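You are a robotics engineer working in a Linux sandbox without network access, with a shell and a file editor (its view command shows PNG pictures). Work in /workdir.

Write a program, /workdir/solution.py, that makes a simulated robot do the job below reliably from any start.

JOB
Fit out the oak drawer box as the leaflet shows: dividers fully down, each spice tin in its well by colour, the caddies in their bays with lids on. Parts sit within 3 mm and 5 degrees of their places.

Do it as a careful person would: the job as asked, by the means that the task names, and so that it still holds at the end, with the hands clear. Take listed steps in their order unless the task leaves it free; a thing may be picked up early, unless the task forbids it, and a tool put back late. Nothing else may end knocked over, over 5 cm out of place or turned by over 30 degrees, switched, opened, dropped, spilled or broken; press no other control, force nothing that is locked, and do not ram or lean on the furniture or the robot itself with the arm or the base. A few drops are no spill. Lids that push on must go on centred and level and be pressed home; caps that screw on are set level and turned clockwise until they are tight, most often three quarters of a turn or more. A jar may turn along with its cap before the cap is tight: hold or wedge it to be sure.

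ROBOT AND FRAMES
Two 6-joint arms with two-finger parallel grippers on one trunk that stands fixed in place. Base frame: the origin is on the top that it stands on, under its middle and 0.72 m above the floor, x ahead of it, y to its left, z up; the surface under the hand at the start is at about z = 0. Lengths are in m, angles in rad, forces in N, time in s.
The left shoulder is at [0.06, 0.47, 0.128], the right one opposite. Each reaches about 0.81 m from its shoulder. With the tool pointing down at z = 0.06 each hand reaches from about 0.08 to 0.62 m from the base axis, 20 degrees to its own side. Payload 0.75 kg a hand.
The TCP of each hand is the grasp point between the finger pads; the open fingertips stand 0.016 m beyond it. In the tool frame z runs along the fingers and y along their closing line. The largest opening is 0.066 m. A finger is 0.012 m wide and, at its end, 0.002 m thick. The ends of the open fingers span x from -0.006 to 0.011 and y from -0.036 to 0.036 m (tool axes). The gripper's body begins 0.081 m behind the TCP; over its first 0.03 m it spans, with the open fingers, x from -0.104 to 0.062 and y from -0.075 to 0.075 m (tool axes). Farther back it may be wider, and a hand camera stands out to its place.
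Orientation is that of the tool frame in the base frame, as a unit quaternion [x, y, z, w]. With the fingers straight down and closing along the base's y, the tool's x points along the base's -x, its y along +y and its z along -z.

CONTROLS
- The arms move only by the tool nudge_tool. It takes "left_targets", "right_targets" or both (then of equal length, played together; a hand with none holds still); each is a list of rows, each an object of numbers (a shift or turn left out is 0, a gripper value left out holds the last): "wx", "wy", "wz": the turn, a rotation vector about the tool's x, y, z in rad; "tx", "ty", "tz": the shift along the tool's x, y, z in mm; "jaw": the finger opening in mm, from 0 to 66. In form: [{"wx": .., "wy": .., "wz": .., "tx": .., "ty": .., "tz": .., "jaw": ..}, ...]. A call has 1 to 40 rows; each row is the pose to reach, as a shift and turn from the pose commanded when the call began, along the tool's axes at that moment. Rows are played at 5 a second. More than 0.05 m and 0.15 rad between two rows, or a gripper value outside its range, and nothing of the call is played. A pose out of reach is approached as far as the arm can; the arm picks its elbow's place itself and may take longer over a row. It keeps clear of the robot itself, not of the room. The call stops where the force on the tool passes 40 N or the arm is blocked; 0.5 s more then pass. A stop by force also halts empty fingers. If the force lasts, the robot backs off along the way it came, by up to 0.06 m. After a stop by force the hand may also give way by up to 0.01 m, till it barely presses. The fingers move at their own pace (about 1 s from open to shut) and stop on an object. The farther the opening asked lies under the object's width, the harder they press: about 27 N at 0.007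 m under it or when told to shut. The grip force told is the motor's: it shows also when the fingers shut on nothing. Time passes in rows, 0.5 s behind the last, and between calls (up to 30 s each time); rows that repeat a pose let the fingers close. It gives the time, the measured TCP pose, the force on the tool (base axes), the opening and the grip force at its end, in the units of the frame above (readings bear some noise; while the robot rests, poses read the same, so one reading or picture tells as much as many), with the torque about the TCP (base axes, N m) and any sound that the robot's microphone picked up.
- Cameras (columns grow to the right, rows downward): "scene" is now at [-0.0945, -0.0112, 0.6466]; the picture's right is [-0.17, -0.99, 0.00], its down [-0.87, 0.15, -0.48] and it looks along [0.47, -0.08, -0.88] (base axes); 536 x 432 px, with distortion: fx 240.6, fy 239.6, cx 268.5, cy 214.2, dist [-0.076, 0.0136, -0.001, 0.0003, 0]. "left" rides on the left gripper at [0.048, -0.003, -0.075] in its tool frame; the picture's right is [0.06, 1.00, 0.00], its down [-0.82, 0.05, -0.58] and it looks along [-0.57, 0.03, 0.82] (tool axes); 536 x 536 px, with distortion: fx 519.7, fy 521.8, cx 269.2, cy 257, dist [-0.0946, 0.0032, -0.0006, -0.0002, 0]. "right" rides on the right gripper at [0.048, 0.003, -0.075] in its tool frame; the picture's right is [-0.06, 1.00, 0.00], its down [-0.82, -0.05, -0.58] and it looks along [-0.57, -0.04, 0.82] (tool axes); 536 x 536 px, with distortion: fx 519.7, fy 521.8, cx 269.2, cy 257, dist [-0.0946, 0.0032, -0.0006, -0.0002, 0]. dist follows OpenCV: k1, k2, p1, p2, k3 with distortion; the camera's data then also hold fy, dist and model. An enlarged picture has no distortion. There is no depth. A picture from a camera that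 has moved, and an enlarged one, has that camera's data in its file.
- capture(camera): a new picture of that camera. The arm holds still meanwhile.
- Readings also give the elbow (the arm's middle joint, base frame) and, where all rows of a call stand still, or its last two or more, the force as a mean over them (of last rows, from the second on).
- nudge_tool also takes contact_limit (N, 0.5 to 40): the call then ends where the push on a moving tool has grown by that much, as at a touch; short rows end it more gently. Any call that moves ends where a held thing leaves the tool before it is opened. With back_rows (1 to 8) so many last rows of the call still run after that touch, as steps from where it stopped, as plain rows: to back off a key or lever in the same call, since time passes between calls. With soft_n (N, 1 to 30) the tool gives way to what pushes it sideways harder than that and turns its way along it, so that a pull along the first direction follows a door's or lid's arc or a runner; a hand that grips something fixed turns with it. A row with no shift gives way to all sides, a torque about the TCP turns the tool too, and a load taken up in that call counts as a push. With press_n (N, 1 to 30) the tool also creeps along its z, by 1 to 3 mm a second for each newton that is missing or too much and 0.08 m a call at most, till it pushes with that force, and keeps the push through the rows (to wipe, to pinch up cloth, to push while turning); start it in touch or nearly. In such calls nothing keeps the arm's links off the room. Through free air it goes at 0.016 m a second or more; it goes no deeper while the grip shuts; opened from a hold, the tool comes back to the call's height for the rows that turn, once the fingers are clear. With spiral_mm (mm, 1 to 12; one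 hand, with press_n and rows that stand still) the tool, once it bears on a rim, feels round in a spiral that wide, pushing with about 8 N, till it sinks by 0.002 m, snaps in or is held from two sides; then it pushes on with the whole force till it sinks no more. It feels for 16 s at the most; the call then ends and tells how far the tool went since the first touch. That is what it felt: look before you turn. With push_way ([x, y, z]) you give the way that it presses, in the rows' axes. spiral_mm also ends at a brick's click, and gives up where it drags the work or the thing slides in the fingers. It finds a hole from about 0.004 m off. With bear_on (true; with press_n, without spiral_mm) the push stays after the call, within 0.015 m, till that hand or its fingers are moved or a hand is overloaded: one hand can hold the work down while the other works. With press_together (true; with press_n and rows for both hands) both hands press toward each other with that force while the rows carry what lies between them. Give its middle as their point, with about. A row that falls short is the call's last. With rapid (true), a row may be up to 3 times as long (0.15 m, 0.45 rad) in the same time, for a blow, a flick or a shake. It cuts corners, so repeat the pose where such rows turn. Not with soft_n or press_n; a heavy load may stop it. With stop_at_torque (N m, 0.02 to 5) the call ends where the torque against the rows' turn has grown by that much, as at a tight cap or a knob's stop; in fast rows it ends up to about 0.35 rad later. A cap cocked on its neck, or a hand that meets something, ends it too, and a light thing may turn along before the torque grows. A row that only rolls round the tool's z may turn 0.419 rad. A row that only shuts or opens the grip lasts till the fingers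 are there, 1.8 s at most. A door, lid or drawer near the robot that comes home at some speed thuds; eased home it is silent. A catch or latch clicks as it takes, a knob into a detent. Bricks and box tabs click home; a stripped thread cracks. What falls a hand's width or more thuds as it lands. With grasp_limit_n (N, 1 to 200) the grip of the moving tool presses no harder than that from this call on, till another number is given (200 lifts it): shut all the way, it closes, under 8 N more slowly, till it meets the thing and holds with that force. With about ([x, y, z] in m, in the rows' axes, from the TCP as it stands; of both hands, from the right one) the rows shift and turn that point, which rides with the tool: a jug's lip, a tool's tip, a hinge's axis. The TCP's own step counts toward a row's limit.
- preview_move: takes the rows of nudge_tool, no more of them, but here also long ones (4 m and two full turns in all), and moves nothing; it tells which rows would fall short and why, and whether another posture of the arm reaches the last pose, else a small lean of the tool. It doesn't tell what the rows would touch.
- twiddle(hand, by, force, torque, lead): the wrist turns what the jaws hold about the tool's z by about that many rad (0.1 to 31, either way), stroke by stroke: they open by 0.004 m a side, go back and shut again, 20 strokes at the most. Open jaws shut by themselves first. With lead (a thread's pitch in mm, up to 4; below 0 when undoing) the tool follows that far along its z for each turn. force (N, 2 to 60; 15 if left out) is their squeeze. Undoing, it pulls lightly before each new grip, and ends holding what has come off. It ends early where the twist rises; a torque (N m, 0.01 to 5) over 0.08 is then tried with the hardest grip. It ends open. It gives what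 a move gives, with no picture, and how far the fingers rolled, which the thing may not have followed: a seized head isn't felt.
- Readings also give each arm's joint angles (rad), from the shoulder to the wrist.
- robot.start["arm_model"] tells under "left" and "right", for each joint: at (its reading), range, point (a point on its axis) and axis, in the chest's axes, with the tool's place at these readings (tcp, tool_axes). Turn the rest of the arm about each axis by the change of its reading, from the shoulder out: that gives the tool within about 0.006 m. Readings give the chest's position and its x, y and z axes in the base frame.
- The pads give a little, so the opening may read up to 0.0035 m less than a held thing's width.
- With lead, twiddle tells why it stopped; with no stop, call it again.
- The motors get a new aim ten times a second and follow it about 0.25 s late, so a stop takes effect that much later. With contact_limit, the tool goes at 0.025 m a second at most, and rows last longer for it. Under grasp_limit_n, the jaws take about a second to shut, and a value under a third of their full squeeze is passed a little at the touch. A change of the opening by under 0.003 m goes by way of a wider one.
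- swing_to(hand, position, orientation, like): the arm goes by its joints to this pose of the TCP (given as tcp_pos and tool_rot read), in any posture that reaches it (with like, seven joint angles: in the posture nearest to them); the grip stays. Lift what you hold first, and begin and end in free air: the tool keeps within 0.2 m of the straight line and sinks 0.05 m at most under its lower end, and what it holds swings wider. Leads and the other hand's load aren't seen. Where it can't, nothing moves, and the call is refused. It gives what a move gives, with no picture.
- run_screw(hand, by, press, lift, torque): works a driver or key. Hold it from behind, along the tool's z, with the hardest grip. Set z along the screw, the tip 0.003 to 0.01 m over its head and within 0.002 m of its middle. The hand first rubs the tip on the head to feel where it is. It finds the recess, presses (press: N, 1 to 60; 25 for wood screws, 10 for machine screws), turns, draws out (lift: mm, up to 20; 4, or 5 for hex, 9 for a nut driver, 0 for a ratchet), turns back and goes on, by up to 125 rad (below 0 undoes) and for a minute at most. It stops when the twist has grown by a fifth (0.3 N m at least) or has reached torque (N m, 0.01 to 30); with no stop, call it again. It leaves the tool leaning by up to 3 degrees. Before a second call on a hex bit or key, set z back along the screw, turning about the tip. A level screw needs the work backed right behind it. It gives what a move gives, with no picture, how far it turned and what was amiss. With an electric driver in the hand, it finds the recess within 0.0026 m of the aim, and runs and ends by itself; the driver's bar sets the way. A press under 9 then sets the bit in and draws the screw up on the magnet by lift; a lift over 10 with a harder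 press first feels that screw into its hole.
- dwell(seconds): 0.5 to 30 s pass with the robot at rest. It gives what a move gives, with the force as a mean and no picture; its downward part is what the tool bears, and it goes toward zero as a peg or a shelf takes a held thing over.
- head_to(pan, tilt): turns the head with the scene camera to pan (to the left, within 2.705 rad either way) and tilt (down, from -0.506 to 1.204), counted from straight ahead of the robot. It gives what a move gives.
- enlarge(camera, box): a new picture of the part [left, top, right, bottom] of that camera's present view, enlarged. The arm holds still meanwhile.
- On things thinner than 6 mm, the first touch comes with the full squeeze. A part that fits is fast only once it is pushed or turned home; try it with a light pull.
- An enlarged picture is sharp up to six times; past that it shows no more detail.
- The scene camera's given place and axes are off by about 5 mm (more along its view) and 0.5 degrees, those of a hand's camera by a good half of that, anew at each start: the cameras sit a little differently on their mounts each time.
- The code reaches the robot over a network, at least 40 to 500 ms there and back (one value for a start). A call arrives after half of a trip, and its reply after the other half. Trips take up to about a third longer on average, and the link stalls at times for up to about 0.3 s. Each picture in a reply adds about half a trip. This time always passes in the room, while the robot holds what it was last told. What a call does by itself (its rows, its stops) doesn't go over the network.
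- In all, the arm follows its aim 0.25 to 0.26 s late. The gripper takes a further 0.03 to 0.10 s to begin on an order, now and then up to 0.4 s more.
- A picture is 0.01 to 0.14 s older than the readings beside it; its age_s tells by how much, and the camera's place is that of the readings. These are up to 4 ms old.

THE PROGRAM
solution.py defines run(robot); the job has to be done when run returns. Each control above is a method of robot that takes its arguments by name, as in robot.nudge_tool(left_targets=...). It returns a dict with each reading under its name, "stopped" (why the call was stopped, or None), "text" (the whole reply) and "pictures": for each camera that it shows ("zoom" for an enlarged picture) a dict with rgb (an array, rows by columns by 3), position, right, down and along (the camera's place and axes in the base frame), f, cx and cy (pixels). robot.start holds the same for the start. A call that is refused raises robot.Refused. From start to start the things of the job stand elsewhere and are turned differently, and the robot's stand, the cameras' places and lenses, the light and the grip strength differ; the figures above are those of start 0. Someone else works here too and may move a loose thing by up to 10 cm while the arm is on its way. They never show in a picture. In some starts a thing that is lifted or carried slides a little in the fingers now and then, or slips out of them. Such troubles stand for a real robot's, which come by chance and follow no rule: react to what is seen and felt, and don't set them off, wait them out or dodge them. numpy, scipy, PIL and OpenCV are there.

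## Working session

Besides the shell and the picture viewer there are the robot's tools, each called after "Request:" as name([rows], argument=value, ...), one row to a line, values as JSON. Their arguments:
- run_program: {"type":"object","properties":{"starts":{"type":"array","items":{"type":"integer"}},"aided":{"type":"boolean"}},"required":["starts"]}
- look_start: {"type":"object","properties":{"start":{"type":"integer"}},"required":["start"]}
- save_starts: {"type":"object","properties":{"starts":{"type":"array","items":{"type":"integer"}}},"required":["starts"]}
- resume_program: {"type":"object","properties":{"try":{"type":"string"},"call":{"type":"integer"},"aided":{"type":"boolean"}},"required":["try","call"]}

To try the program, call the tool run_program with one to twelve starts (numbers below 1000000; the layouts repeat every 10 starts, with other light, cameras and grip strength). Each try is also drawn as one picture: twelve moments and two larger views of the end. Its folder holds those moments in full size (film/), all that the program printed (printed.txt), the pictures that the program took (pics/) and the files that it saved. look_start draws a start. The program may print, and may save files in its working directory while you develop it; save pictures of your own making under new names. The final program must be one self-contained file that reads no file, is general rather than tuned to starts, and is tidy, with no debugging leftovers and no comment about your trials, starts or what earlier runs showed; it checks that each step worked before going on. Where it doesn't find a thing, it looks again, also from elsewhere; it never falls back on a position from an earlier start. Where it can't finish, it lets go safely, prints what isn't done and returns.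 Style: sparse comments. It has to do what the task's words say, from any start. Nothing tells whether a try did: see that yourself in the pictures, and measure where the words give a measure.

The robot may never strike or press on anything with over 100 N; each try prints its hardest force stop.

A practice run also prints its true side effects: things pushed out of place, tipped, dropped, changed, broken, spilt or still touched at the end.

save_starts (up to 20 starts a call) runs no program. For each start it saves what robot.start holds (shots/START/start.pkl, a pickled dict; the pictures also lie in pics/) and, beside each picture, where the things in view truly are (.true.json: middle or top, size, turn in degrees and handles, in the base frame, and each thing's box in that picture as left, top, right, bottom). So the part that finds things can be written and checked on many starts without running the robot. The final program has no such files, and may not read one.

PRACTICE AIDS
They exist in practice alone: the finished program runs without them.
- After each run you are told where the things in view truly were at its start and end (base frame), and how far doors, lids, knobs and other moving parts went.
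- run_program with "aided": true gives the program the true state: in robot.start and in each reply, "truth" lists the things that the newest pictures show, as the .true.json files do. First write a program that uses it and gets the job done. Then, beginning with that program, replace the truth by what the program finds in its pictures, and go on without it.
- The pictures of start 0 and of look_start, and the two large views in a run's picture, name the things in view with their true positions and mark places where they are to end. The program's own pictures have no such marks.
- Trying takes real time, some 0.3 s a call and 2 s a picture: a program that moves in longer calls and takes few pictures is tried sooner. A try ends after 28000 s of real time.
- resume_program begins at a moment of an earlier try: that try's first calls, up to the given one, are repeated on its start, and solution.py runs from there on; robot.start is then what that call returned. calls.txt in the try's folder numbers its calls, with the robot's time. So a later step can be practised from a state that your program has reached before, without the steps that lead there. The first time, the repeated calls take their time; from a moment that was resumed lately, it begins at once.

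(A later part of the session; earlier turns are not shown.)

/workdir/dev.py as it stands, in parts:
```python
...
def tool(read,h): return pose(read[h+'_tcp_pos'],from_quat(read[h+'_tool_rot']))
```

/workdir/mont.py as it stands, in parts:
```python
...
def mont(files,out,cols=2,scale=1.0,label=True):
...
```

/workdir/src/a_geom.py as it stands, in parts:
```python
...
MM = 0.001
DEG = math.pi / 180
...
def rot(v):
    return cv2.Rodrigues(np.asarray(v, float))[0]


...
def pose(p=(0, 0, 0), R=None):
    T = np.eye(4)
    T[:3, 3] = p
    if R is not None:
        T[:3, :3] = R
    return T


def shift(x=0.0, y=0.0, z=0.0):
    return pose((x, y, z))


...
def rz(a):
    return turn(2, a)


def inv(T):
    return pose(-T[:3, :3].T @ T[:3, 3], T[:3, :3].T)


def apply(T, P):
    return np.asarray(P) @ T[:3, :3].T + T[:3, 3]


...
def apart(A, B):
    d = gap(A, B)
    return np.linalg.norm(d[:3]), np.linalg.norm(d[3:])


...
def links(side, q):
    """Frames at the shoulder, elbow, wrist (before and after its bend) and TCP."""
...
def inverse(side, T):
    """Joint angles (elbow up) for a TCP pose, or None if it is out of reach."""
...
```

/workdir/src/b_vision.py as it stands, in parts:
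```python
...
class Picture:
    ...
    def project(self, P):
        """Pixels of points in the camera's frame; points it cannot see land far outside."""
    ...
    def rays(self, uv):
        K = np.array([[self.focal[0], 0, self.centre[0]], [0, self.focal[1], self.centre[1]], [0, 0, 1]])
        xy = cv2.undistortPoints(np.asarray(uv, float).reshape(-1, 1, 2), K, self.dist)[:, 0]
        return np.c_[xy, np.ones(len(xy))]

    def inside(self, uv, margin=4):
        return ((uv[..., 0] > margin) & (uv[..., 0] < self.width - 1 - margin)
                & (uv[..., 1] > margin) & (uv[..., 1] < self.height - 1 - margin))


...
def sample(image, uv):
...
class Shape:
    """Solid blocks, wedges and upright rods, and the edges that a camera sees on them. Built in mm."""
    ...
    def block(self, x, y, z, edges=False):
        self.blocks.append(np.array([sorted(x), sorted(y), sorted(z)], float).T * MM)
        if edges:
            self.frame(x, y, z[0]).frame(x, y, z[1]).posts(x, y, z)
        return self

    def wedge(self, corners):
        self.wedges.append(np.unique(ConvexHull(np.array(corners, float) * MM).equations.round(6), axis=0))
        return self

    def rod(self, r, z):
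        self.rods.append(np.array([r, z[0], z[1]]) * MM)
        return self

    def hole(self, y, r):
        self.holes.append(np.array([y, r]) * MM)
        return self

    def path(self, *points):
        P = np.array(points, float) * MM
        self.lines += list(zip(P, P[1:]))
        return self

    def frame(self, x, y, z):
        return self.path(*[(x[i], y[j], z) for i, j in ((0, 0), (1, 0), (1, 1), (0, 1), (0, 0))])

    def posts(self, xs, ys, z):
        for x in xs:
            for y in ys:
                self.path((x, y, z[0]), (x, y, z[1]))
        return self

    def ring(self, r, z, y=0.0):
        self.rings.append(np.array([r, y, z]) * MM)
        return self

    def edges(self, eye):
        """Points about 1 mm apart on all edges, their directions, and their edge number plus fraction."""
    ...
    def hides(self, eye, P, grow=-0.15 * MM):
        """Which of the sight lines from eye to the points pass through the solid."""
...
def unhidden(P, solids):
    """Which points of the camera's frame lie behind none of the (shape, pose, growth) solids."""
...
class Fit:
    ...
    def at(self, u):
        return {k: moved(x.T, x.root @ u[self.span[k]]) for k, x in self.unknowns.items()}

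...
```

View /workdir/runs/007_start20/film.png

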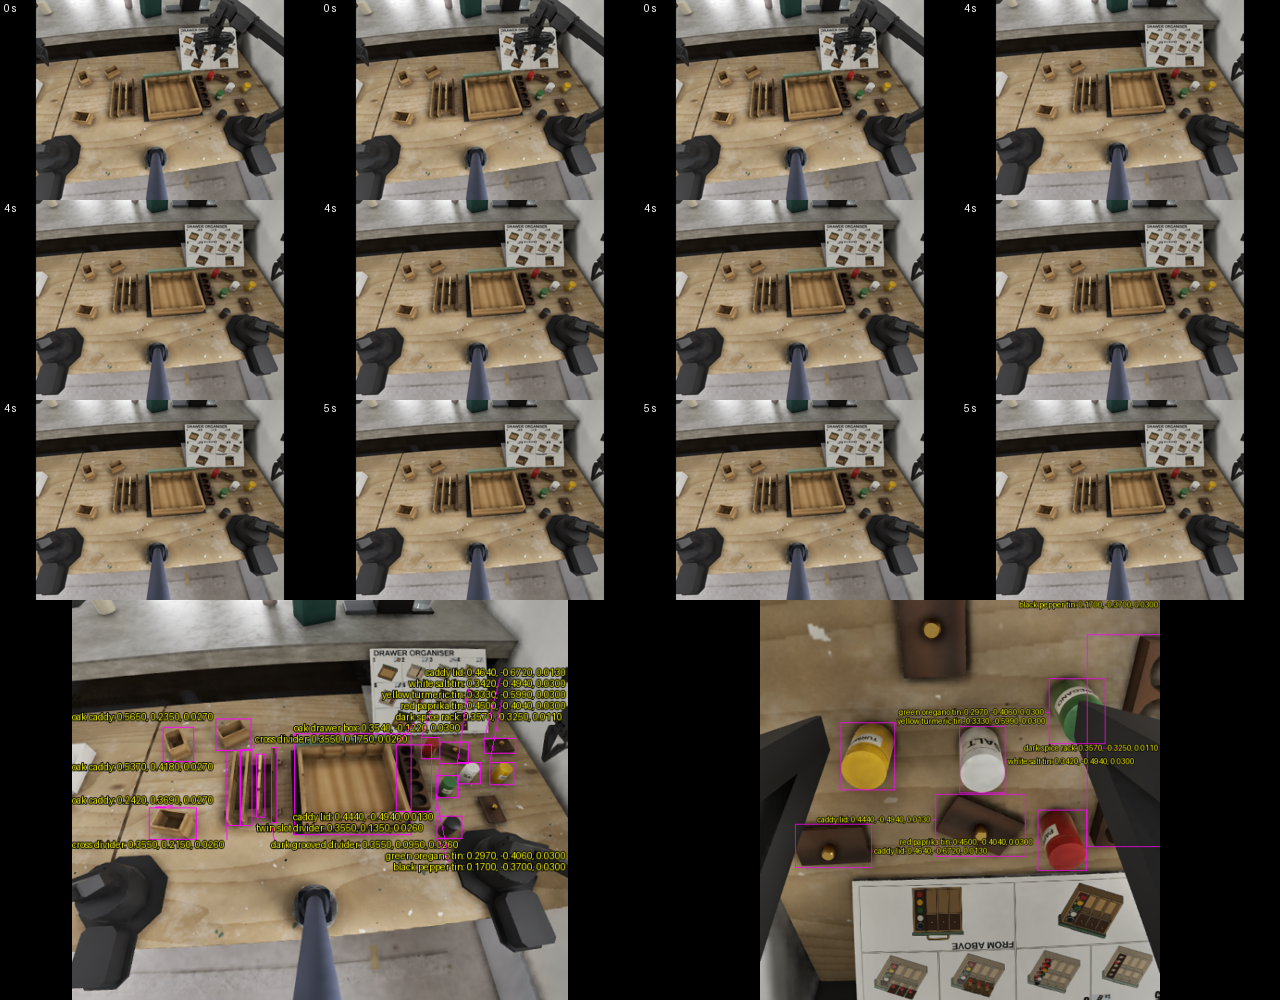

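```bash
cd /workdir && cat > src/c_parts.py <<'E'


# ---------------------------------------------------------------- the kit (origin under the middle, long axis y)

GROOVES, SLOT_Y, FLOOR, RIM, WELL_PITCH = (-66.5, 0.0, 66.5), 23.5, 8, 62, 46


def box_shape():
    """The green front is at +y."""
    s = Shape().block((-141, 141), (-130, 130), (0, FLOOR)).block((-148, 148), (130, 148), (0, 74), True)
    s.block((-141, -133), (-130, 130), (0, RIM)).block((129, 141), (-130, 130), (0, RIM))
    s.block((-141, 141), (-130, -122), (0, RIM)).block((-141, 141), (122, 130), (0, RIM))
    s.path((-141, 130, 0), (-141, -130, 0), (141, -130, 0), (141, 130, 0))
    s.frame((-141, 141), (-130, 130), RIM).posts((-141, 141), (-130, 130), (0, RIM))
    s.posts((-129, 129), (-118, 118), (FLOOR, RIM))
    for z in (FLOOR, RIM):
        s.path((129, -118, z), (129, 118, z))

    def grooved_wall(at, half, grooves):
        cuts = [-half, *grooves, half]
        for a, b in zip(cuts, cuts[1:]):
            i, j = a in grooves, b in grooves
            s.block(*zip(at(a + 4.3 * i, 0, 0), at(b - 4.3 * j, 5, RIM)))
            s.path(at(a + 5.6 * i, 0, RIM), at(b - 5.6 * j, 0, RIM))
            s.path(at(a + 4.3 * i, 0, FLOOR), at(b - 4.3 * j, 0, FLOOR))
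        for g in grooves:
            s.path(at(g - 5.6, 0, RIM), at(g - 5.6, 4, RIM), at(g + 5.6, 4, RIM), at(g + 5.6, 0, RIM))
            for side in (-4.3, 4.3):
                for depth in (0, 4):
                    s.path(at(g + side, depth, FLOOR), at(g + side, depth, RIM - 4))

    grooved_wall(lambda a, depth, z: (a, 118 + depth, z), 129, GROOVES)
    grooved_wall(lambda a, depth, z: (a, -118 - depth, z), 129, GROOVES)
    grooved_wall(lambda a, depth, z: (-129 - depth, a, z), 118, (SLOT_Y,))
    return s


def dark_shape():
    a, b = SLOT_Y - 4.4, SLOT_Y + 4.4
    s = Shape().block((-1, 4), (-121.5, 121.5), (0, 40))
    s.block((-4, 4), (-121.5, a), (0, 40)).block((-4, 4), (b, 121.5), (0, 40))
    outline = [(-4, -121.5), (-4, a), (-1, a), (-1, b), (-4, b), (-4, 121.5), (4, 121.5), (4, -121.5), (-4, -121.5)]
    for z in (0, 40):
        s.path(*[(x, y, z) for x, y in outline])
    return s.posts((-4, 4), (-121.5, 121.5), (0, 40)).posts((-4,), (a, b), (0, 40))


def board(s, outline):
    for x in (-4, 4):
        s.path(*[(x, y, z) for y, z in outline + outline[:1]])
    for y, z in outline:
        if z in (0, 40):
            s.path((-4, y, z), (4, y, z))
    return s


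def twin_shape():
    s = Shape().block((-4, 4), (-99.25, 98.25), (0, 19.5))
    for y in ((-99.25, -37.65), (-28.85, 28.85), (37.65, 98.25)):
        s.block((-4, 4), y, (0, 40))
    notch = [(-5.5, 40), (-4.4, 37), (-4.4, 19.5), (4.4, 19.5), (4.4, 37), (5.5, 40)]
    slots = [(c + y, z) for c in (-33.25, 33.25) for y, z in notch]
    return board(s, [(-99.25, 0), (-99.25, 40)] + slots + [(98.25, 40), (98.25, 0)])


def cross_shape():
    a, b = SLOT_Y - 4.4, SLOT_Y + 4.4
    s = Shape().block((-4, 4), (-121.5, 121.5), (20.5, 40))
    s.block((-4, 4), (-121.5, a), (0, 40)).block((-4, 4), (b, 121.5), (0, 40))
    return board(s, [(-121.5, 0), (-121.5, 40), (121.5, 40), (121.5, 0), (b, 0), (b, 20.5), (a, 20.5), (a, 0)])


def rack_shape():
    s = Shape().block((-28, 28), (-117, 117), (0, 22), True)
    for y in np.arange(-2, 3) * WELL_PITCH:
        s.hole(y, 20.7).ring(20.7, 22, y).ring(20.7, 0, y)
    return s


def caddy_shape():
    s = Shape().block((-28, 28), (-44, 44), (0, 5))
    for k in (-1, 1):
        s.block((23 * k, 28 * k), (-44, 44), (0, 54)).block((-28, 28), (39 * k, 44 * k), (0, 54))
    s.frame((-28, 28), (-44, 44), 0).frame((-28, 28), (-44, 44), 54).posts((-28, 28), (-44, 44), (0, 54))
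    return s.frame((-23, 23), (-39, 39), 54)


def lid_shape():
    s = Shape().block((-28, 28), (-44, 44), (6, 10.4), True).block((-22, 22), (-38, 38), (0, 6))
    return s.rod(7, (10.4, 25)).ring(6.5, 25.7)


SHAPES = {
    "box": box_shape(), "dark": dark_shape(), "twin": twin_shape(), "cross": cross_shape(), "rack": rack_shape(),
    "tin": Shape().rod(20, (0, 60)).ring(20, 0).ring(20, 60), "caddy": caddy_shape(), "lid": lid_shape(),
    "stand": Shape().block((-80, 80), (-99, -79), (0, 16), True).block((-80, 80), (79, 99), (0, 16), True),
}


# ---------------------------------------------------------------- the robot's solids

TIP = 16.2 * MM


def finger_shape(k):
    tip = [(-1.5, 0, 16.2), (8.5, 0, 16.2), (8.5, 1.5 * k, 16.2), (-1.5, 1.5 * k, 16.2)]
    waist = [(-20, 5.1 * k, -35), (18.3, 5.1 * k, -35), (18.3, 25.3 * k, -35), (-20, 25.3 * k, -35)]
    root = [(x, y * k, z) for x, z in ((-24, -48), (30, -46), (-18, -75), (18, -75)) for y in (7, 27)]
    s = Shape().wedge(tip + waist).wedge(waist + root).path(*tip[:2])
    for a, b in zip(tip, waist):
        s.path(a, b)
    return s


FINGERS = {k: finger_shape(k) for k in (-1, 1)}
PALM = (Shape().block((-22, 22), (-75, 75), (-98, -74)).block((-30, 30), (-40, 40), (-100, -81))
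        .block((-36, 20), (-22, 22), (-140, -95)).block((-22, 22), (-25, 25), (-218, -140))
        .block((-111, -63), (-21, 21), (-134, -95)).block((-70, -30), (-10, 10), (-138, -112)))
LENS = Shape().block((42, 63), (-11, 11), (-92, -72)).block((20, 50), (-4, 4), (-92, -82))
FOREARM = Shape().block((-20, 20), (-25, 25), (-25, 315)).block((-25, 45), (-27, 27), (120, 245))
UPPER_ARM = Shape().block((-45, 22), (-40, 40), (-30, 325))
ARM_BASE = Shape().rod(105, (0, 12)).rod(72, (0, 85)).rod(58, (0, 150))
POLE = Shape().rod(48, (0, 25)).rod(24, (0, 600))
HAND_CAMERA = {"left": pose(np.array([47.6, -2.9, -74.6]) * MM, rot([-0.4901, -0.4620, 1.4592])),
               "right": pose(np.array([47.6, 2.9, -74.6]) * MM, rot([-0.4687, -0.4981, 1.5744]))}
E
cat > pre.py <<'E'
import glob as _g
for _f in sorted(_g.glob('/workdir/src/*.py'))+['/workdir/dev.py']: exec(compile(open(_f).read(),_f,'exec'))
def kind_of(n): return {'oak drawer box':'box','dark grooved divider':'dark','twin slot divider':'twin','cross divider':'cross','dark spice rack':'rack','oak caddy':'caddy','caddy lid':'lid'}.get(n,'tin')
def tpose(t):
    k=kind_of(t['name']); T=shift(*t['centre'][:2],t['foot_top_z'][0])@rz(t['yaw']*DEG)
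    return T@shift(0,-.0245) if k=='box' else T@rz(-math.pi/2) if k=='twin' else T
E
cat > tmp/t13.py <<'E'
exec(open('/workdir/pre.py').read())
KIN=pickle.load(open('tmp/kin.pkl','rb'))
ims=[]
for run in ('005_start16',):
    LOG,truth=pickle.load(open(f'runs/{run}/log.pkl','rb'))
    k0=[i for i,l in enumerate(LOG) if l['kind']=='move'][0]
    for i,l in enumerate(LOG):
        if i>k0 and l['kind']=='pic' and l['cam']=='scene':
            h=LOG[i-1]['cam']; H0=tool(l['read'],h); K=[k for k in KIN if k[0]==run and k[1]==h and apart(k[2],H0)[0]<.004]
            if not K: continue
            H=K[0][3]; p=Picture(l['pics']['zoom']); W=inv(p.cam); a,b,*_=links(h,inverse(h,H0))
            sol=[(PALM,W@H,0),(LENS,W@H,0),(FOREARM,W@b,0),(UPPER_ARM,W@a,0)]+[(FINGERS[k],W@H@shift(y=k*.033),0) for k in(-1,1)]
            v,u=np.mgrid[:p.height,:p.width]; m=~unhidden(p.rays(np.c_[u.ravel(),v.ravel()])*2,sol).reshape(u.shape)
            im=np.clip(255*(p.rgb/255.)**.6,0,255).astype(np.uint8); im[cv2.morphologyEx(m.astype(np.uint8),cv2.MORPH_GRADIENT,np.ones((2,2)))>0]=(255,0,0); ims.append(im)
mont(ims[:8],'tmp/a.png',4,.7)
C={}
for s in range(20,30):
    L=pickle.load(open(f'runs/007_start{s}/log.pkl','rb')); P=[Picture(L[k]) for k in 'lmr']
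    things=[(t['name'],SHAPES[kind_of(t['name'])],tpose(t)) for t in L['truth']]
    for n,sh,T in things:
        p=min(P,key=lambda p:np.linalg.norm(p.project(apply(inv(p.cam),T[:3,3]))-[268,216]))
        c=p.project(apply(inv(p.cam),T[:3,3])); v,u=np.mgrid[-110:110:2,-110:110:2]; uv=np.c_[u.ravel(),v.ravel()]+c; uv=uv[p.inside(uv)]
        m=~unhidden(p.rays(uv)*2,[(sh,inv(p.cam)@T,-.002)])
        x=np.median(sample(p.log,uv[m]),0)-np.median(P[1].log.reshape(-1,3),0)
        C.setdefault(n,[]).append([x[0]-x[1],x[2]-x[1],x.mean()])
    print([np.median(p.log.reshape(-1,3),0) for p in P[:2]])
for n,c in C.items(): print(n,np.median(c,0),np.min(c,0),np.max(c,0))
E
python tmp/t13.py
```

```text
[array([5.17, 5.02, 4.78], dtype=float32), array([5.16, 5.  , 4.75], dtype=float32)]
[array([5.07, 4.93, 4.75], dtype=float32), array([5.05, 4.9 , 4.71], dtype=float32)]
[array([4.98, 4.76, 4.43], dtype=float32), array([4.95, 4.72, 4.38], dtype=float32)]
[array([5.05, 4.9 , 4.6 ], dtype=float32), array([5.02, 4.88, 4.59], dtype=float32)]
[array([4.96, 4.84, 4.64], dtype=float32), array([4.9 , 4.77, 4.55], dtype=float32)]
[array([5.18, 5.05, 4.82], dtype=float32), array([5.18, 5.04, 4.8 ], dtype=float32)]
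[array([4.85, 4.73, 4.5 ], dtype=float32), array([4.78, 4.65, 4.4 ], dtype=float32)]
[array([5.05, 4.84, 4.54], dtype=float32), array([4.98, 4.76, 4.44], dtype=float32)]
[array([4.98, 4.78, 4.54], dtype=float32), array([4.94, 4.74, 4.49], dtype=float32)]
[array([5.05, 4.86, 4.56], dtype=float32), array([5.02, 4.83, 4.51], dtype=float32)]
oak drawer box [ 0.06 -0.14 -0.15] [ 0.05 -0.15 -0.23] [ 0.08 -0.12 -0.08]
dark grooved divider [ 0.11  0.01 -0.64] [ 0.1  -0.09 -0.82] [ 0.18  0.07 -0.46]
twin slot divider [ 0.07 -0.09 -0.26] [ 0.   -0.13 -0.61] [ 0.1  -0.04  0.16]
cross divider [ 0.07 -0.1  -0.23] [ 0.04 -0.15 -0.58] [ 0.1  -0.05  0.07]
dark spice rack [ 0.08  0.06 -0.93] [ 0.01 -0.02 -1.45] [ 0.13  0.1  -0.73]
red paprika tin [ 0.69  0.15 -0.58] [ 0.46  0.05 -0.85] [ 0.88  0.17 -0.55]
yellow turmeric tin [ 0.07 -0.77 -0.11] [ 0.03 -1.03 -0.36] [ 0.11 -0.69 -0.01]
green oregano tin [-0.54 -0.18 -0.55] [-0.61 -0.27 -0.76] [-0.38 -0.08 -0.48]
white salt tin [-0.13  0.19  0.27] [-0.15  0.16  0.12] [-0.11  0.23  0.47]
black pepper tin [-0.11  0.21 -0.87] [-0.14  0.1  -1.17] [-0.04  0.26 -0.72]
oak caddy [ 0.08 -0.13 -0.25] [ 0.04 -0.16 -0.58] [ 0.13 -0.06  0.03]
caddy lid [ 0.09  0.03 -0.94] [ 0.04 -0.02 -1.18] [ 0.14  0.07 -0.79]
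```

View /workdir/tmp/a.png

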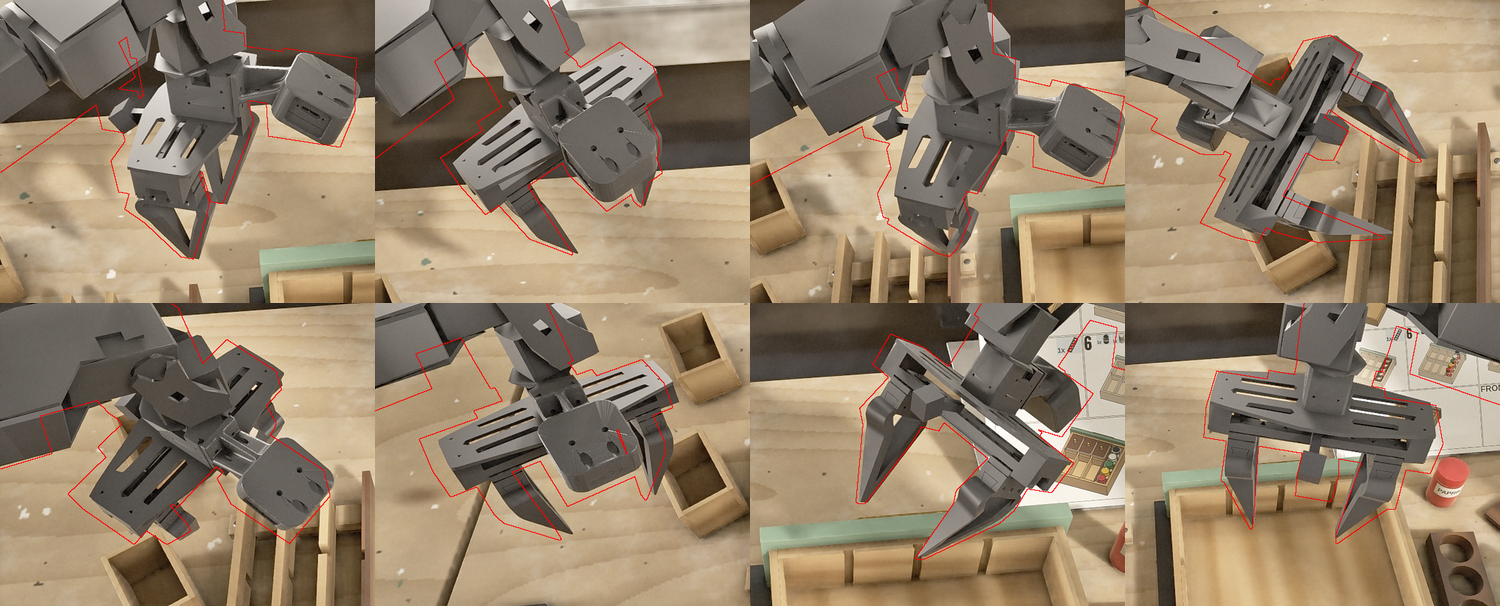

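```bash
cd /workdir && python - <<'E'
s=open('src/c_parts.py').read()
s=s.replace("block((-25, 45), (-27, 27), (120, 245))","block((-22, 38), (-27, 27), (120, 235))").replace("PALM = (Shape().block((-22, 22), (-75, 75)","PALM = (Shape().block((-20, 20), (-75, 75)")
s=s.replace('''

# ---------------------------------------------------------------- the robot's''','''STAND_SLOTS = {"dark divider": 60, "twin divider": 20, "cross divider 1": -20, "cross divider 2": -60}
TIN_COLOURS = ("black", "white", "green", "yellow", "red")

# Log red/green, blue/green and brightness against the worktop: mean and spread.
COLOURS = {
    "oak": ((0.07, -0.12, -0.25), (0.10, 0.14, 0.60)), "brown": ((0.10, 0.04, -0.95), (0.09, 0.12, 0.40)),
    "black": ((-0.11, 0.20, -0.95), (0.09, 0.14, 0.40)), "white": ((-0.13, 0.19, 0.30), (0.09, 0.12, 0.35)),
    "green": ((-0.52, -0.18, -0.55), (0.20, 0.20, 0.50)), "yellow": ((0.07, -0.82, -0.12), (0.15, 0.28, 0.50)),
    "red": ((0.68, 0.14, -0.60), (0.28, 0.20, 0.50)),
}


# ---------------------------------------------------------------- the robot's''')
open('src/c_parts.py','w').write(s)
E
cat > src/d_find.py <<'E'


# ---------------------------------------------------------------- finding things

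CELL = 2 * MM
WORKTOP = np.array([[-0.08, -0.84], [0.76, 0.72]])


def likeness(log_rgb, colour):
    mean, spread = COLOURS[colour]
    c = np.stack([log_rgb[..., 0] - log_rgb[..., 1], log_rgb[..., 2] - log_rgb[..., 1], log_rgb.mean(-1)], -1)
    return np.exp(-0.5 * (((c - mean) / spread) ** 2).sum(-1))


class Overhead:
    """A picture redrawn from straight above for any height, so that shapes can be slid over it."""

    def __init__(self, picture, worktop_colour, area=WORKTOP):
        self.picture, self.tint, self.eye = picture, worktop_colour, picture.cam[:3, 3]
        w, h = picture.width, picture.height
        rays = picture.rays([(0, 0), (w, 0), (0, h), (w, h), (w / 2, h / 2)]) @ picture.cam[:3, :3].T
        feet = self.eye[:2] + rays[:, :2] * self.eye[2] / np.maximum(-rays[:, 2:], 0.05)
        self.low, high = np.maximum(feet.min(0), area[0]), np.minimum(feet.max(0), area[1])
        self.middle = np.clip(feet[-1], self.low, high)
        self.grid = np.stack(np.meshgrid(*[np.arange(a, b, CELL) for a, b in zip(self.low, high)]), -1)
        self.layers = {}

    def layer(self, z):
        """Colours, and edge directions as doubled angles."""
        if z not in self.layers:
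            P = np.dstack([self.grid, np.full(self.grid.shape[:2], z)])
            uv = self.picture.project(apply(inv(self.picture.cam), P))
            view = sample(self.picture.log, uv) - self.tint
            vivid = view + 1.5 * (view - view.mean(-1, keepdims=True))
            gx, gy = [cv2.Sobel(vivid, cv2.CV_32F, i, 1 - i, scale=0.25) for i in (1, 0)]
            norm = cv2.dilate((gx * gx + gy * gy).mean(-1), np.ones((3, 3), np.uint8)) + 0.1 ** 2
            field = np.dstack([(gx * gx - gy * gy).mean(-1), (2 * gx * gy).mean(-1)])
            self.layers[z] = view, (field * (self.picture.inside(uv) / norm)[..., None]).astype(np.float32)
        return self.layers[z]

    def edge_scores(self, group):
        """How well the edges of a group of (shape, pose) agree with the picture, for each shift of the group."""
        here = shift(*self.middle)
        points, directions = [], []
        for shape, T in group:
            eye = apply(inv(here @ T), self.eye)
            P, along, _ = shape.edges(eye)
            P, along = P[::2], along[::2] @ T[:3, :3].T
            keep = np.flatnonzero(np.abs(along[:, 2]) < 0.5)
            keep = keep[~shape.hides(eye, P[keep])]
            points.append(apply(T, P[keep]))
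            directions.append(2 * np.arctan2(along[keep, 1], along[keep, 0]))
        P, angle = np.concatenate(points), np.concatenate(directions)
        heights, counts = np.unique(P[:, 2].round(3), return_counts=True)
        levels = heights[np.argsort(-counts)[:2]]
        level = np.abs(P[:, 2:] - levels).argmin(1)
        sight = P + here[:3, 3] - self.eye
        cells = np.rint((P[:, :2] + sight[:, :2] * ((levels[level] - P[:, 2]) / sight[:, 2])[:, None]) / CELL).astype(int)
        a, b = np.abs(cells).max(0) + 2
        total = 0
        for i, z in enumerate(levels):
            stamp = np.zeros((2 * b + 1, 2 * a + 1, 2), np.float32)
            on = level == i
            np.add.at(stamp, (cells[on, 1] + b, cells[on, 0] + a), -np.c_[np.cos(angle[on]), np.sin(angle[on])])
            field = cv2.copyMakeBorder(self.layer(z)[1], b, b, a, a, cv2.BORDER_CONSTANT)
            total = total + cv2.matchTemplate(field, cv2.GaussianBlur(stamp, (0, 0), 0.7), cv2.TM_CCORR)
        return total / len(P)

    def candidates(self, group, colour, yaws, count):
        """The likeliest poses of the group, among shifts on the worktop and the given turns."""
        scores = np.array([self.edge_scores([(s, rz(a) @ T) for s, T in group]) for a in yaws])
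        top = max(apply(T, s.edges(self.eye)[0])[:, 2].max() for s, T in group)
        best = scores.max(0) + 0.4 * cv2.blur(likeness(self.layer(round(0.7 * top, 3))[0], colour), (15, 15))
        out = []
        for _ in range(count):
            row, column = np.unravel_index(best.argmax(), best.shape)
            out.append((best[row, column], shift(*self.grid[row, column]) @ rz(yaws[scores[:, row, column].argmax()])))
            cv2.circle(best, (int(column), int(row)), 9, -1.0, -1)
        return out


def colour_match(picture, tint, shape, T, colour, covers=()):
    """How much of the shape's visible area has the colour."""
    back = inv(picture.cam)
    outline = picture.project(apply(back @ T, shape.edges(apply(inv(T), picture.cam[:3, 3]))[0]))
    lo, hi = outline.min(0), outline.max(0)
    uv = np.stack(np.meshgrid(np.linspace(lo[0], hi[0], 30), np.linspace(lo[1], hi[1], 30)), -1).reshape(-1, 2)
    uv = uv[picture.inside(uv)]
    if len(uv):
        far = picture.rays(uv) * 2
        uv = uv[~unhidden(far, [(shape, back @ T, -MM)])]
    if len(uv):
        uv = uv[unhidden(picture.rays(uv) * (back @ T)[2, 3], [(s, back @ C, 0) for s, C in covers])]
    return float(likeness(sample(picture.log, uv) - tint, colour).mean()) if len(uv) > 10 else 0.0
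E
cat > tmp/t14.py <<'E'
exec(open('/workdir/pre.py').read())
I=np.eye(4)
for s in range(20,30):
    L=pickle.load(open(f'runs/007_start{s}/log.pkl','rb')); P=[Picture(L[k]) for k in 'lmr']; tint=np.median(P[1].log.reshape(-1,3),0)
    O=[Overhead(p,tint) for p in P]; out=[]; t0=time.time()
    tr={}
    for t in L['truth']: tr.setdefault(t['name'].split()[0] if kind_of(t['name'])=='tin' else kind_of(t['name']),[]).append(tpose(t))
    tr['stand']=[tr['dark'][0]@shift(-.06,0,-.006)]
    G={'box':([(SHAPES['box'],shift(z=.002))],'oak',np.arange(0,90,2)),'stand':([(SHAPES[n.split()[0]],shift(x*MM,0,.006)) for n,x in STAND_SLOTS.items()],'oak',np.arange(0,180,3)),
       'rack':([(SHAPES['rack'],I)],'brown',np.arange(0,180,4)),'caddy':([(SHAPES['caddy'],I)],'oak',np.arange(0,180,7.5)),'lid':([(SHAPES['lid'],I)],'brown',np.arange(0,180,7.5))}
    for c in TIN_COLOURS: G[c]=([(SHAPES['tin'],I)],c,np.zeros(1))
    for k,(g,c,y) in G.items():
        C=sorted([x for o in (O[1:2] if k in('box','stand') else O) for x in o.candidates(g,c,y*DEG,8)],key=lambda x:-x[0]); U=[]
        for x in C:
            if all(np.linalg.norm((x[1]-u[1])[:2,3])>.012 for u in U): U.append(x)
        ok=[min(np.linalg.norm((x[1]-T)[:2,3]) for T in tr[k])<.025 for x in U]
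        out.append(f"{k}:"+''.join('X' if o else '.' for o in ok[:7])+f" {U[0][0]:.2f}/{max([x[0] for x,o in zip(U,ok) if not o]):.2f}")
    print(s,' '.join(out),round(time.time()-t0,1))
E
python tmp/t14.py
```

```text
20 box:XXX..X. 0.66/0.59 stand:XX..... 0.65/0.61 rack:X....X. 0.51/0.45 caddy:..X.... 0.60/0.60 lid:..X..X. 0.62/0.62 black:X...... 0.72/0.55 white:X...... 0.82/0.55 green:X....X. 0.81/0.55 yellow:X...... 0.84/0.49 red:X...... 0.71/0.55 17.9
21 box:XXX..X. 0.75/0.64 stand:XXX.... 0.63/0.58 rack:X...... 0.53/0.49 caddy:X...... 0.61/0.59 lid:....... 0.72/0.72 black:X...... 0.67/0.51 white:X...... 0.68/0.57 green:X.X.... 0.75/0.51 yellow:X...X.. 0.81/0.45 red:X...X.. 0.67/0.51 17.4
22 box:XXX.X.. 0.64/0.58 stand:..X...X 0.64/0.64 rack:X...... 0.53/0.46 caddy:XX..... 0.61/0.58 lid:..X.... 0.60/0.60 black:X...... 0.69/0.57 white:X...... 0.73/0.57 green:X.X.... 0.81/0.57 yellow:X.X.... 0.88/0.49 red:X...X.. 0.70/0.57 16.8
23 box:X.X..XX 0.67/0.62 stand:XXX.... 0.66/0.64 rack:X..X... 0.57/0.50 caddy:XXX.... 0.71/0.59 lid:....... 0.65/0.65 black:X..X... 0.68/0.58 white:X...... 0.80/0.58 green:X...X.. 0.77/0.58 yellow:X...X.. 0.87/0.48 red:.X.X... 0.58/0.58 15.9
24 box:X.XX... 0.68/0.61 stand:X.X.... 0.62/0.59 rack:X...... 0.46/0.42 caddy:.X..... 0.64/0.64 lid:.X..X.. 0.66/0.66 black:X...... 0.62/0.56 white:X...... 0.78/0.56 green:X...... 0.68/0.56 yellow:X...... 0.88/0.46 red:X...... 0.71/0.56 14.8
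25 box:..X..X. 0.53/0.53 stand:XXX.... 0.65/0.57 rack:X...... 0.60/0.48 caddy:..X.... 0.60/0.60 lid:....XXX 0.58/0.58 black:X...... 0.66/0.50 white:X...... 0.79/0.52 green:X.X.... 0.70/0.50 yellow:XX..... 0.80/0.45 red:X...... 0.62/0.50 15.5
26 box:XXXX.XX 0.70/0.60 stand:XXX.... 0.64/0.57 rack:.X..... 0.42/0.42 caddy:....... 0.63/0.63 lid:..X.X.. 0.67/0.67 black:X...... 0.57/0.55 white:X...... 0.70/0.55 green:X..X.X. 0.73/0.55 yellow:XX..... 0.84/0.45 red:X..X... 0.70/0.55 16.4
27 box:XXXX.XX 0.69/0.61 stand:X.X.... 0.65/0.61 rack:X...... 0.57/0.48 caddy:....... 0.60/0.60 lid:.X..... 0.66/0.66 black:X...... 0.73/0.59 white:X...... 0.76/0.59 green:X....X. 0.77/0.59 yellow:X....X. 0.89/0.48 red:X...... 0.72/0.59 16.6
28 box:XX..... 0.63/0.61 stand:XXX.... 0.66/0.60 rack:X..X... 0.60/0.46 caddy:..X.X.. 0.61/0.61 lid:......X 0.67/0.67 black:X...... 0.72/0.59 white:X...X.. 0.81/0.59 green:X.X.... 0.71/0.59 yellow:X.....X 0.90/0.46 red:X.X.... 0.69/0.59 17.6
29 box:XXX.X.. 0.61/0.58 stand:....X.. 0.62/0.62 rack:X...... 0.56/0.47 caddy:X...X.. 0.63/0.58 lid:...X..X 0.64/0.64 black:X...X.. 0.69/0.52 white:X...... 0.76/0.52 green:X...X.. 0.74/0.52 yellow:X..X... 0.83/0.50 red:X..X... 0.77/0.52 16.5
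```

```bash
cd /workdir && python - <<'E'
s=open('src/d_find.py').read()
a=s.index('    def layer(self, z):'); b=s.index('def colour_match')
s=s[:a]+'''    def colours(self, z):
        uv = self.picture.project(apply(inv(self.picture.cam), np.dstack([self.grid, np.full(self.grid.shape[:2], z)])))
        return sample(self.picture.log, uv) - self.tint, self.picture.inside(uv)

    def layer(self, z):
        """For each direction, a padded map of how plain an edge runs that way."""
        if z not in self.layers:
            view, seen = self.colours(z)
            vivid = view + 1.5 * (view - view.mean(-1, keepdims=True))
            gx, gy = [cv2.Sobel(vivid, cv2.CV_32F, i, 1 - i, scale=0.25) for i in (1, 0)]
            power = (gx * gx + gy * gy).mean(-1)
            plain = seen * power / (cv2.dilate(power, np.ones((3, 3), np.uint8)) + FL ** 2)
            across = np.arctan2((2 * gx * gy).mean(-1), (gx * gx - gy * gy).mean(-1))
            maps = []
            for k in range(self.WAYS):
                m = (plain * np.maximum(-np.cos(across - 2 * math.pi * k / self.WAYS), 0) ** 3).astype(np.float32)
                maps.append(np.pad(0.3 * m + 0.7 * cv2.dilate(m, np.ones((3, 3), np.uint8)), self.PAD))
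            self.layers[z] = maps
        return self.layers[z]

    def stamp(self, group):
        """Some visible level edge points of a group of (shape, pose), in order round it: height, cell, direction."""
        here = shift(*self.middle)
        found = []
        for shape, T in group:
            eye = apply(inv(here @ T), self.eye)
            P, along, _ = shape.edges(eye)
            keep = np.flatnonzero(np.abs(along @ T[2, :3]) < 0.5)[::1 + len(P) // 400]
            keep = keep[~shape.hides(eye, P[keep])]
            found.append(np.c_[apply(T, P[keep]), along[keep] @ T[:2, :3].T])
        E = np.concatenate(found)
        heights, counts = np.unique(E[:, 2].round(3), return_counts=True)
        levels = heights[np.argsort(-counts)[:2]]
        E = E[np.argsort(np.arctan2(E[:, 1], E[:, 0]))][np.linspace(0, len(E) - 1, 80).astype(int)]
        z = levels[np.abs(E[:, 2:3] - levels).argmin(1)]
        sight = E[:, :3] + here[:3, 3] - self.eye
        cells = np.rint((E[:, :2] + sight[:, :2] * ((z - E[:, 2]) / sight[:, 2])[:, None]) / CELL).astype(int)
        ways = np.rint(np.arctan2(E[:, 4], E[:, 3]) / math.pi * self.WAYS).astype(int) % self.WAYS
        return z, np.clip(cells + self.PAD, 0, 2 * self.PAD), ways

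    def candidates(self, group, colour, yaws, count, taken=()):
        """The likeliest poses of the group among the given turns and all shifts outside the taken outlines."""
        h, w = self.grid.shape[:2]
        scores = []
        for a in yaws:
            sides = np.zeros((5, h, w), np.float32)
            heights, cells, ways = self.stamp([(s, rz(a) @ T) for s, T in group])
            for i, (z, (x, y), way) in enumerate(zip(heights, cells, ways)):
                sides[i // 16] += self.layer(z)[way][y:y + h, x:x + w]
            scores.append((0.7 * sides.mean(0) + 0.3 * sides.min(0)) / 16)
        scores = np.array(scores)
        tone = cv2.blur(likeness(self.colours(0.8 * heights.max())[0], colour), (17, 17))
        best = np.ascontiguousarray(scores.max(0) * np.minimum(0.15 + tone, 0.6) / 0.6)
        for outline in taken:
            cv2.fillConvexPoly(best, cv2.convexHull(np.rint((outline - self.low) / CELL).astype(np.int32)), 0.0)
        out = []
        for _ in range(count):
            row, column = np.unravel_index(best.argmax(), best.shape)
            out.append((best[row, column], shift(*self.grid[row, column]) @ rz(yaws[scores[:, row, column].argmax()])))
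            cv2.circle(best, (int(column), int(row)), 9, 0.0, -1)
        return out


'''+s[b:]
s=s.replace('''slid over it."""
''','''slid over it."""

    WAYS, PAD = 12, 120
''').replace("CELL = 2 * MM","FL = 0.1\nCELL = 2 * MM")
open('src/d_find.py','w').write(s)
s=open('tmp/t14.py').read()
s=s.replace("o.candidates(g,c,y*DEG,8)","o.candidates(g,c,y*DEG,8,taken[:{'box':0,'stand':1,'rack':2}.get(k,3)])").replace("    G={","    taken=[apply(tr[n][0],[(a*x,b*y,0) for a in(-1,1) for b in(-1,1)])[:,:2] for n,x,y in(('box',.155,.15),('stand',.09,.135),('rack',.045,.13))]\n    G={").replace(">.012 for",">.03 for")
s=s.replace("I=np.eye(4)","I=np.eye(4); FL=float(sys.argv[1])")
open('tmp/t14.py','w').write(s)
E
python tmp/t14.py 0.1 > tmp/o1 & python tmp/t14.py 0.2 >tmp/o2; wait; cat tmp/o1 tmp/o2 | cut -c1-215
```

```text
20 box:X... 0.49/0.39 stand:X.... 0.65/0.54 rack:X...... 0.51/0.42 caddy:XX.XX.. 0.57/0.47 lid:.XX.... 0.70/0.70 black:X...... 0.69/0.26 white:X...... 0.61/0.27 green:X...... 0.69/0.21 yellow:X...... 0.72/0.17 red:X
21 box:X. 0.49/0.37 stand:X.. 0.59/0.46 rack:X...... 0.46/0.41 caddy:XXX.... 0.69/0.53 lid:X...X.. 0.61/0.60 black:X...... 0.66/0.26 white:X...... 0.40/0.28 green:X...... 0.62/0.23 yellow:X...... 0.69/0.23 red:X....
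22 box:X.X 0.48/0.44 stand:X... 0.61/0.51 rack:X...... 0.49/0.38 caddy:XXX.... 0.74/0.47 lid:X.X.... 0.61/0.59 black:X...... 0.61/0.27 white:X...... 0.59/0.31 green:X...... 0.67/0.26 yellow:X...... 0.76/0.23 red:X..
23 box:XX.. 0.49/0.37 stand:X..X 0.65/0.56 rack:X...... 0.58/0.47 caddy:XXX.... 0.67/0.49 lid:.X..X.. 0.65/0.65 black:X...... 0.65/0.26 white:X...... 0.60/0.30 green:X...... 0.67/0.19 yellow:X...... 0.75/0.21 red:X.
24 box:X... 0.51/0.40 stand:X.X.. 0.63/0.50 rack:X...... 0.41/0.33 caddy:XXX.... 0.56/0.49 lid:X...X.. 0.65/0.56 black:X...... 0.57/0.30 white:X...... 0.53/0.26 green:X...... 0.53/0.23 yellow:X...... 0.73/0.28 red:X
25 box:X.. 0.50/0.36 stand:X... 0.68/0.56 rack:X...... 0.62/0.43 caddy:XX..... 0.53/0.49 lid:XX..... 0.64/0.58 black:X...... 0.63/0.28 white:X...... 0.64/0.28 green:X...... 0.61/0.18 yellow:X...... 0.70/0.17 red:X..
26 box:X.. 0.61/0.41 stand:X... 0.65/0.51 rack:X...... 0.37/0.32 caddy:XX...X. 0.62/0.49 lid:.XX.... 0.59/0.59 black:X...... 0.52/0.30 white:X...... 0.53/0.33 green:X...... 0.60/0.25 yellow:X...... 0.70/0.24 red:X..
27 box:XX. 0.52/0.38 stand:X.... 0.66/0.58 rack:X...... 0.52/0.37 caddy:XXX.... 0.58/0.50 lid:XX..... 0.65/0.59 black:X...... 0.70/0.28 white:X...... 0.54/0.31 green:X...... 0.66/0.19 yellow:X...... 0.70/0.28 red:X.
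28 box:X. 0.44/0.43 stand:X..... 0.65/0.52 rack:X...... 0.54/0.35 caddy:XX.X... 0.63/0.49 lid:X...X.. 0.60/0.56 black:X...... 0.62/0.27 white:X...... 0.56/0.27 green:X...... 0.61/0.18 yellow:X...... 0.71/0.31 red:X.
29 box:X.. 0.52/0.37 stand:...X 0.55/0.55 rack:X...... 0.54/0.42 caddy:XX..... 0.60/0.49 lid:X..X... 0.66/0.57 black:X...... 0.57/0.24 white:X...... 0.63/0.30 green:X...... 0.61/0.20 yellow:X...... 0.65/0.17 red:X..
20 box:X.. 0.41/0.29 stand:X..... 0.54/0.45 rack:X...... 0.47/0.39 caddy:XX.X... 0.46/0.43 lid:.XX.... 0.64/0.64 black:X...... 0.63/0.17 white:X...... 0.48/0.22 green:X...... 0.60/0.17 yellow:X...... 0.65/0.16 red:X
21 box:X.. 0.36/0.29 stand:X... 0.47/0.39 rack:X...... 0.41/0.35 caddy:XXX.... 0.56/0.48 lid:.X..X.. 0.56/0.56 black:X...... 0.59/0.18 white:X...... 0.33/0.23 green:X...... 0.52/0.19 yellow:X...... 0.64/0.19 red:X..
22 box:X.. 0.39/0.33 stand:X.... 0.53/0.42 rack:X...... 0.44/0.35 caddy:XX.X... 0.67/0.42 lid:X.X.... 0.54/0.52 black:X...... 0.54/0.20 white:X...... 0.51/0.25 green:X...... 0.59/0.19 yellow:X...... 0.71/0.20 red:X.
23 box:X. 0.40/0.28 stand:X.. 0.53/0.47 rack:X...... 0.53/0.41 caddy:XXX.... 0.56/0.44 lid:.X..X.. 0.59/0.59 black:X...... 0.61/0.19 white:X...... 0.50/0.23 green:X...... 0.59/0.18 yellow:X...... 0.70/0.19 red:X....
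24 box:X... 0.40/0.30 stand:X.X 0.52/0.42 rack:X...... 0.36/0.28 caddy:XX.X... 0.46/0.44 lid:X...X.. 0.57/0.51 black:X...... 0.50/0.21 white:X...... 0.46/0.22 green:X...... 0.42/0.19 yellow:X...... 0.65/0.24 red:X..
25 box:X.. 0.42/0.28 stand:X... 0.58/0.48 rack:X...... 0.57/0.39 caddy:X.X..X. 0.44/0.44 lid:XX..... 0.57/0.53 black:X...... 0.57/0.21 white:X...... 0.50/0.24 green:X...... 0.54/0.16 yellow:X...... 0.65/0.15 red:X..
26 box:X.. 0.52/0.32 stand:X.... 0.57/0.46 rack:X...... 0.32/0.28 caddy:XX..X.. 0.54/0.45 lid:.X..X.. 0.56/0.56 black:X...... 0.46/0.21 white:X...... 0.50/0.26 green:X...... 0.49/0.19 yellow:X...... 0.64/0.20 red:X.
27 box:XX. 0.40/0.27 stand:X.... 0.58/0.48 rack:X...... 0.47/0.33 caddy:XXX.... 0.50/0.45 lid:XX..... 0.58/0.51 black:X...... 0.63/0.21 white:X...... 0.49/0.26 green:X...... 0.55/0.17 yellow:X...... 0.61/0.23 red:X.
28 box:.X 0.35/0.35 stand:X..... 0.54/0.42 rack:X...... 0.48/0.31 caddy:X.X.X.. 0.52/0.45 lid:..X.X.. 0.52/0.52 black:X...... 0.55/0.20 white:X...... 0.50/0.21 green:X...... 0.52/0.16 yellow:X...... 0.63/0.28 red:X.
29 box:X.. 0.42/0.27 stand:.X... 0.45/0.45 rack:X...... 0.48/0.36 caddy:XX...X. 0.48/0.44 lid:X...X.. 0.54/0.52 black:X...... 0.49/0.17 white:X...... 0.53/0.22 green:X...... 0.52/0.17 yellow:X...... 0.59/0.16 red:X.
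```

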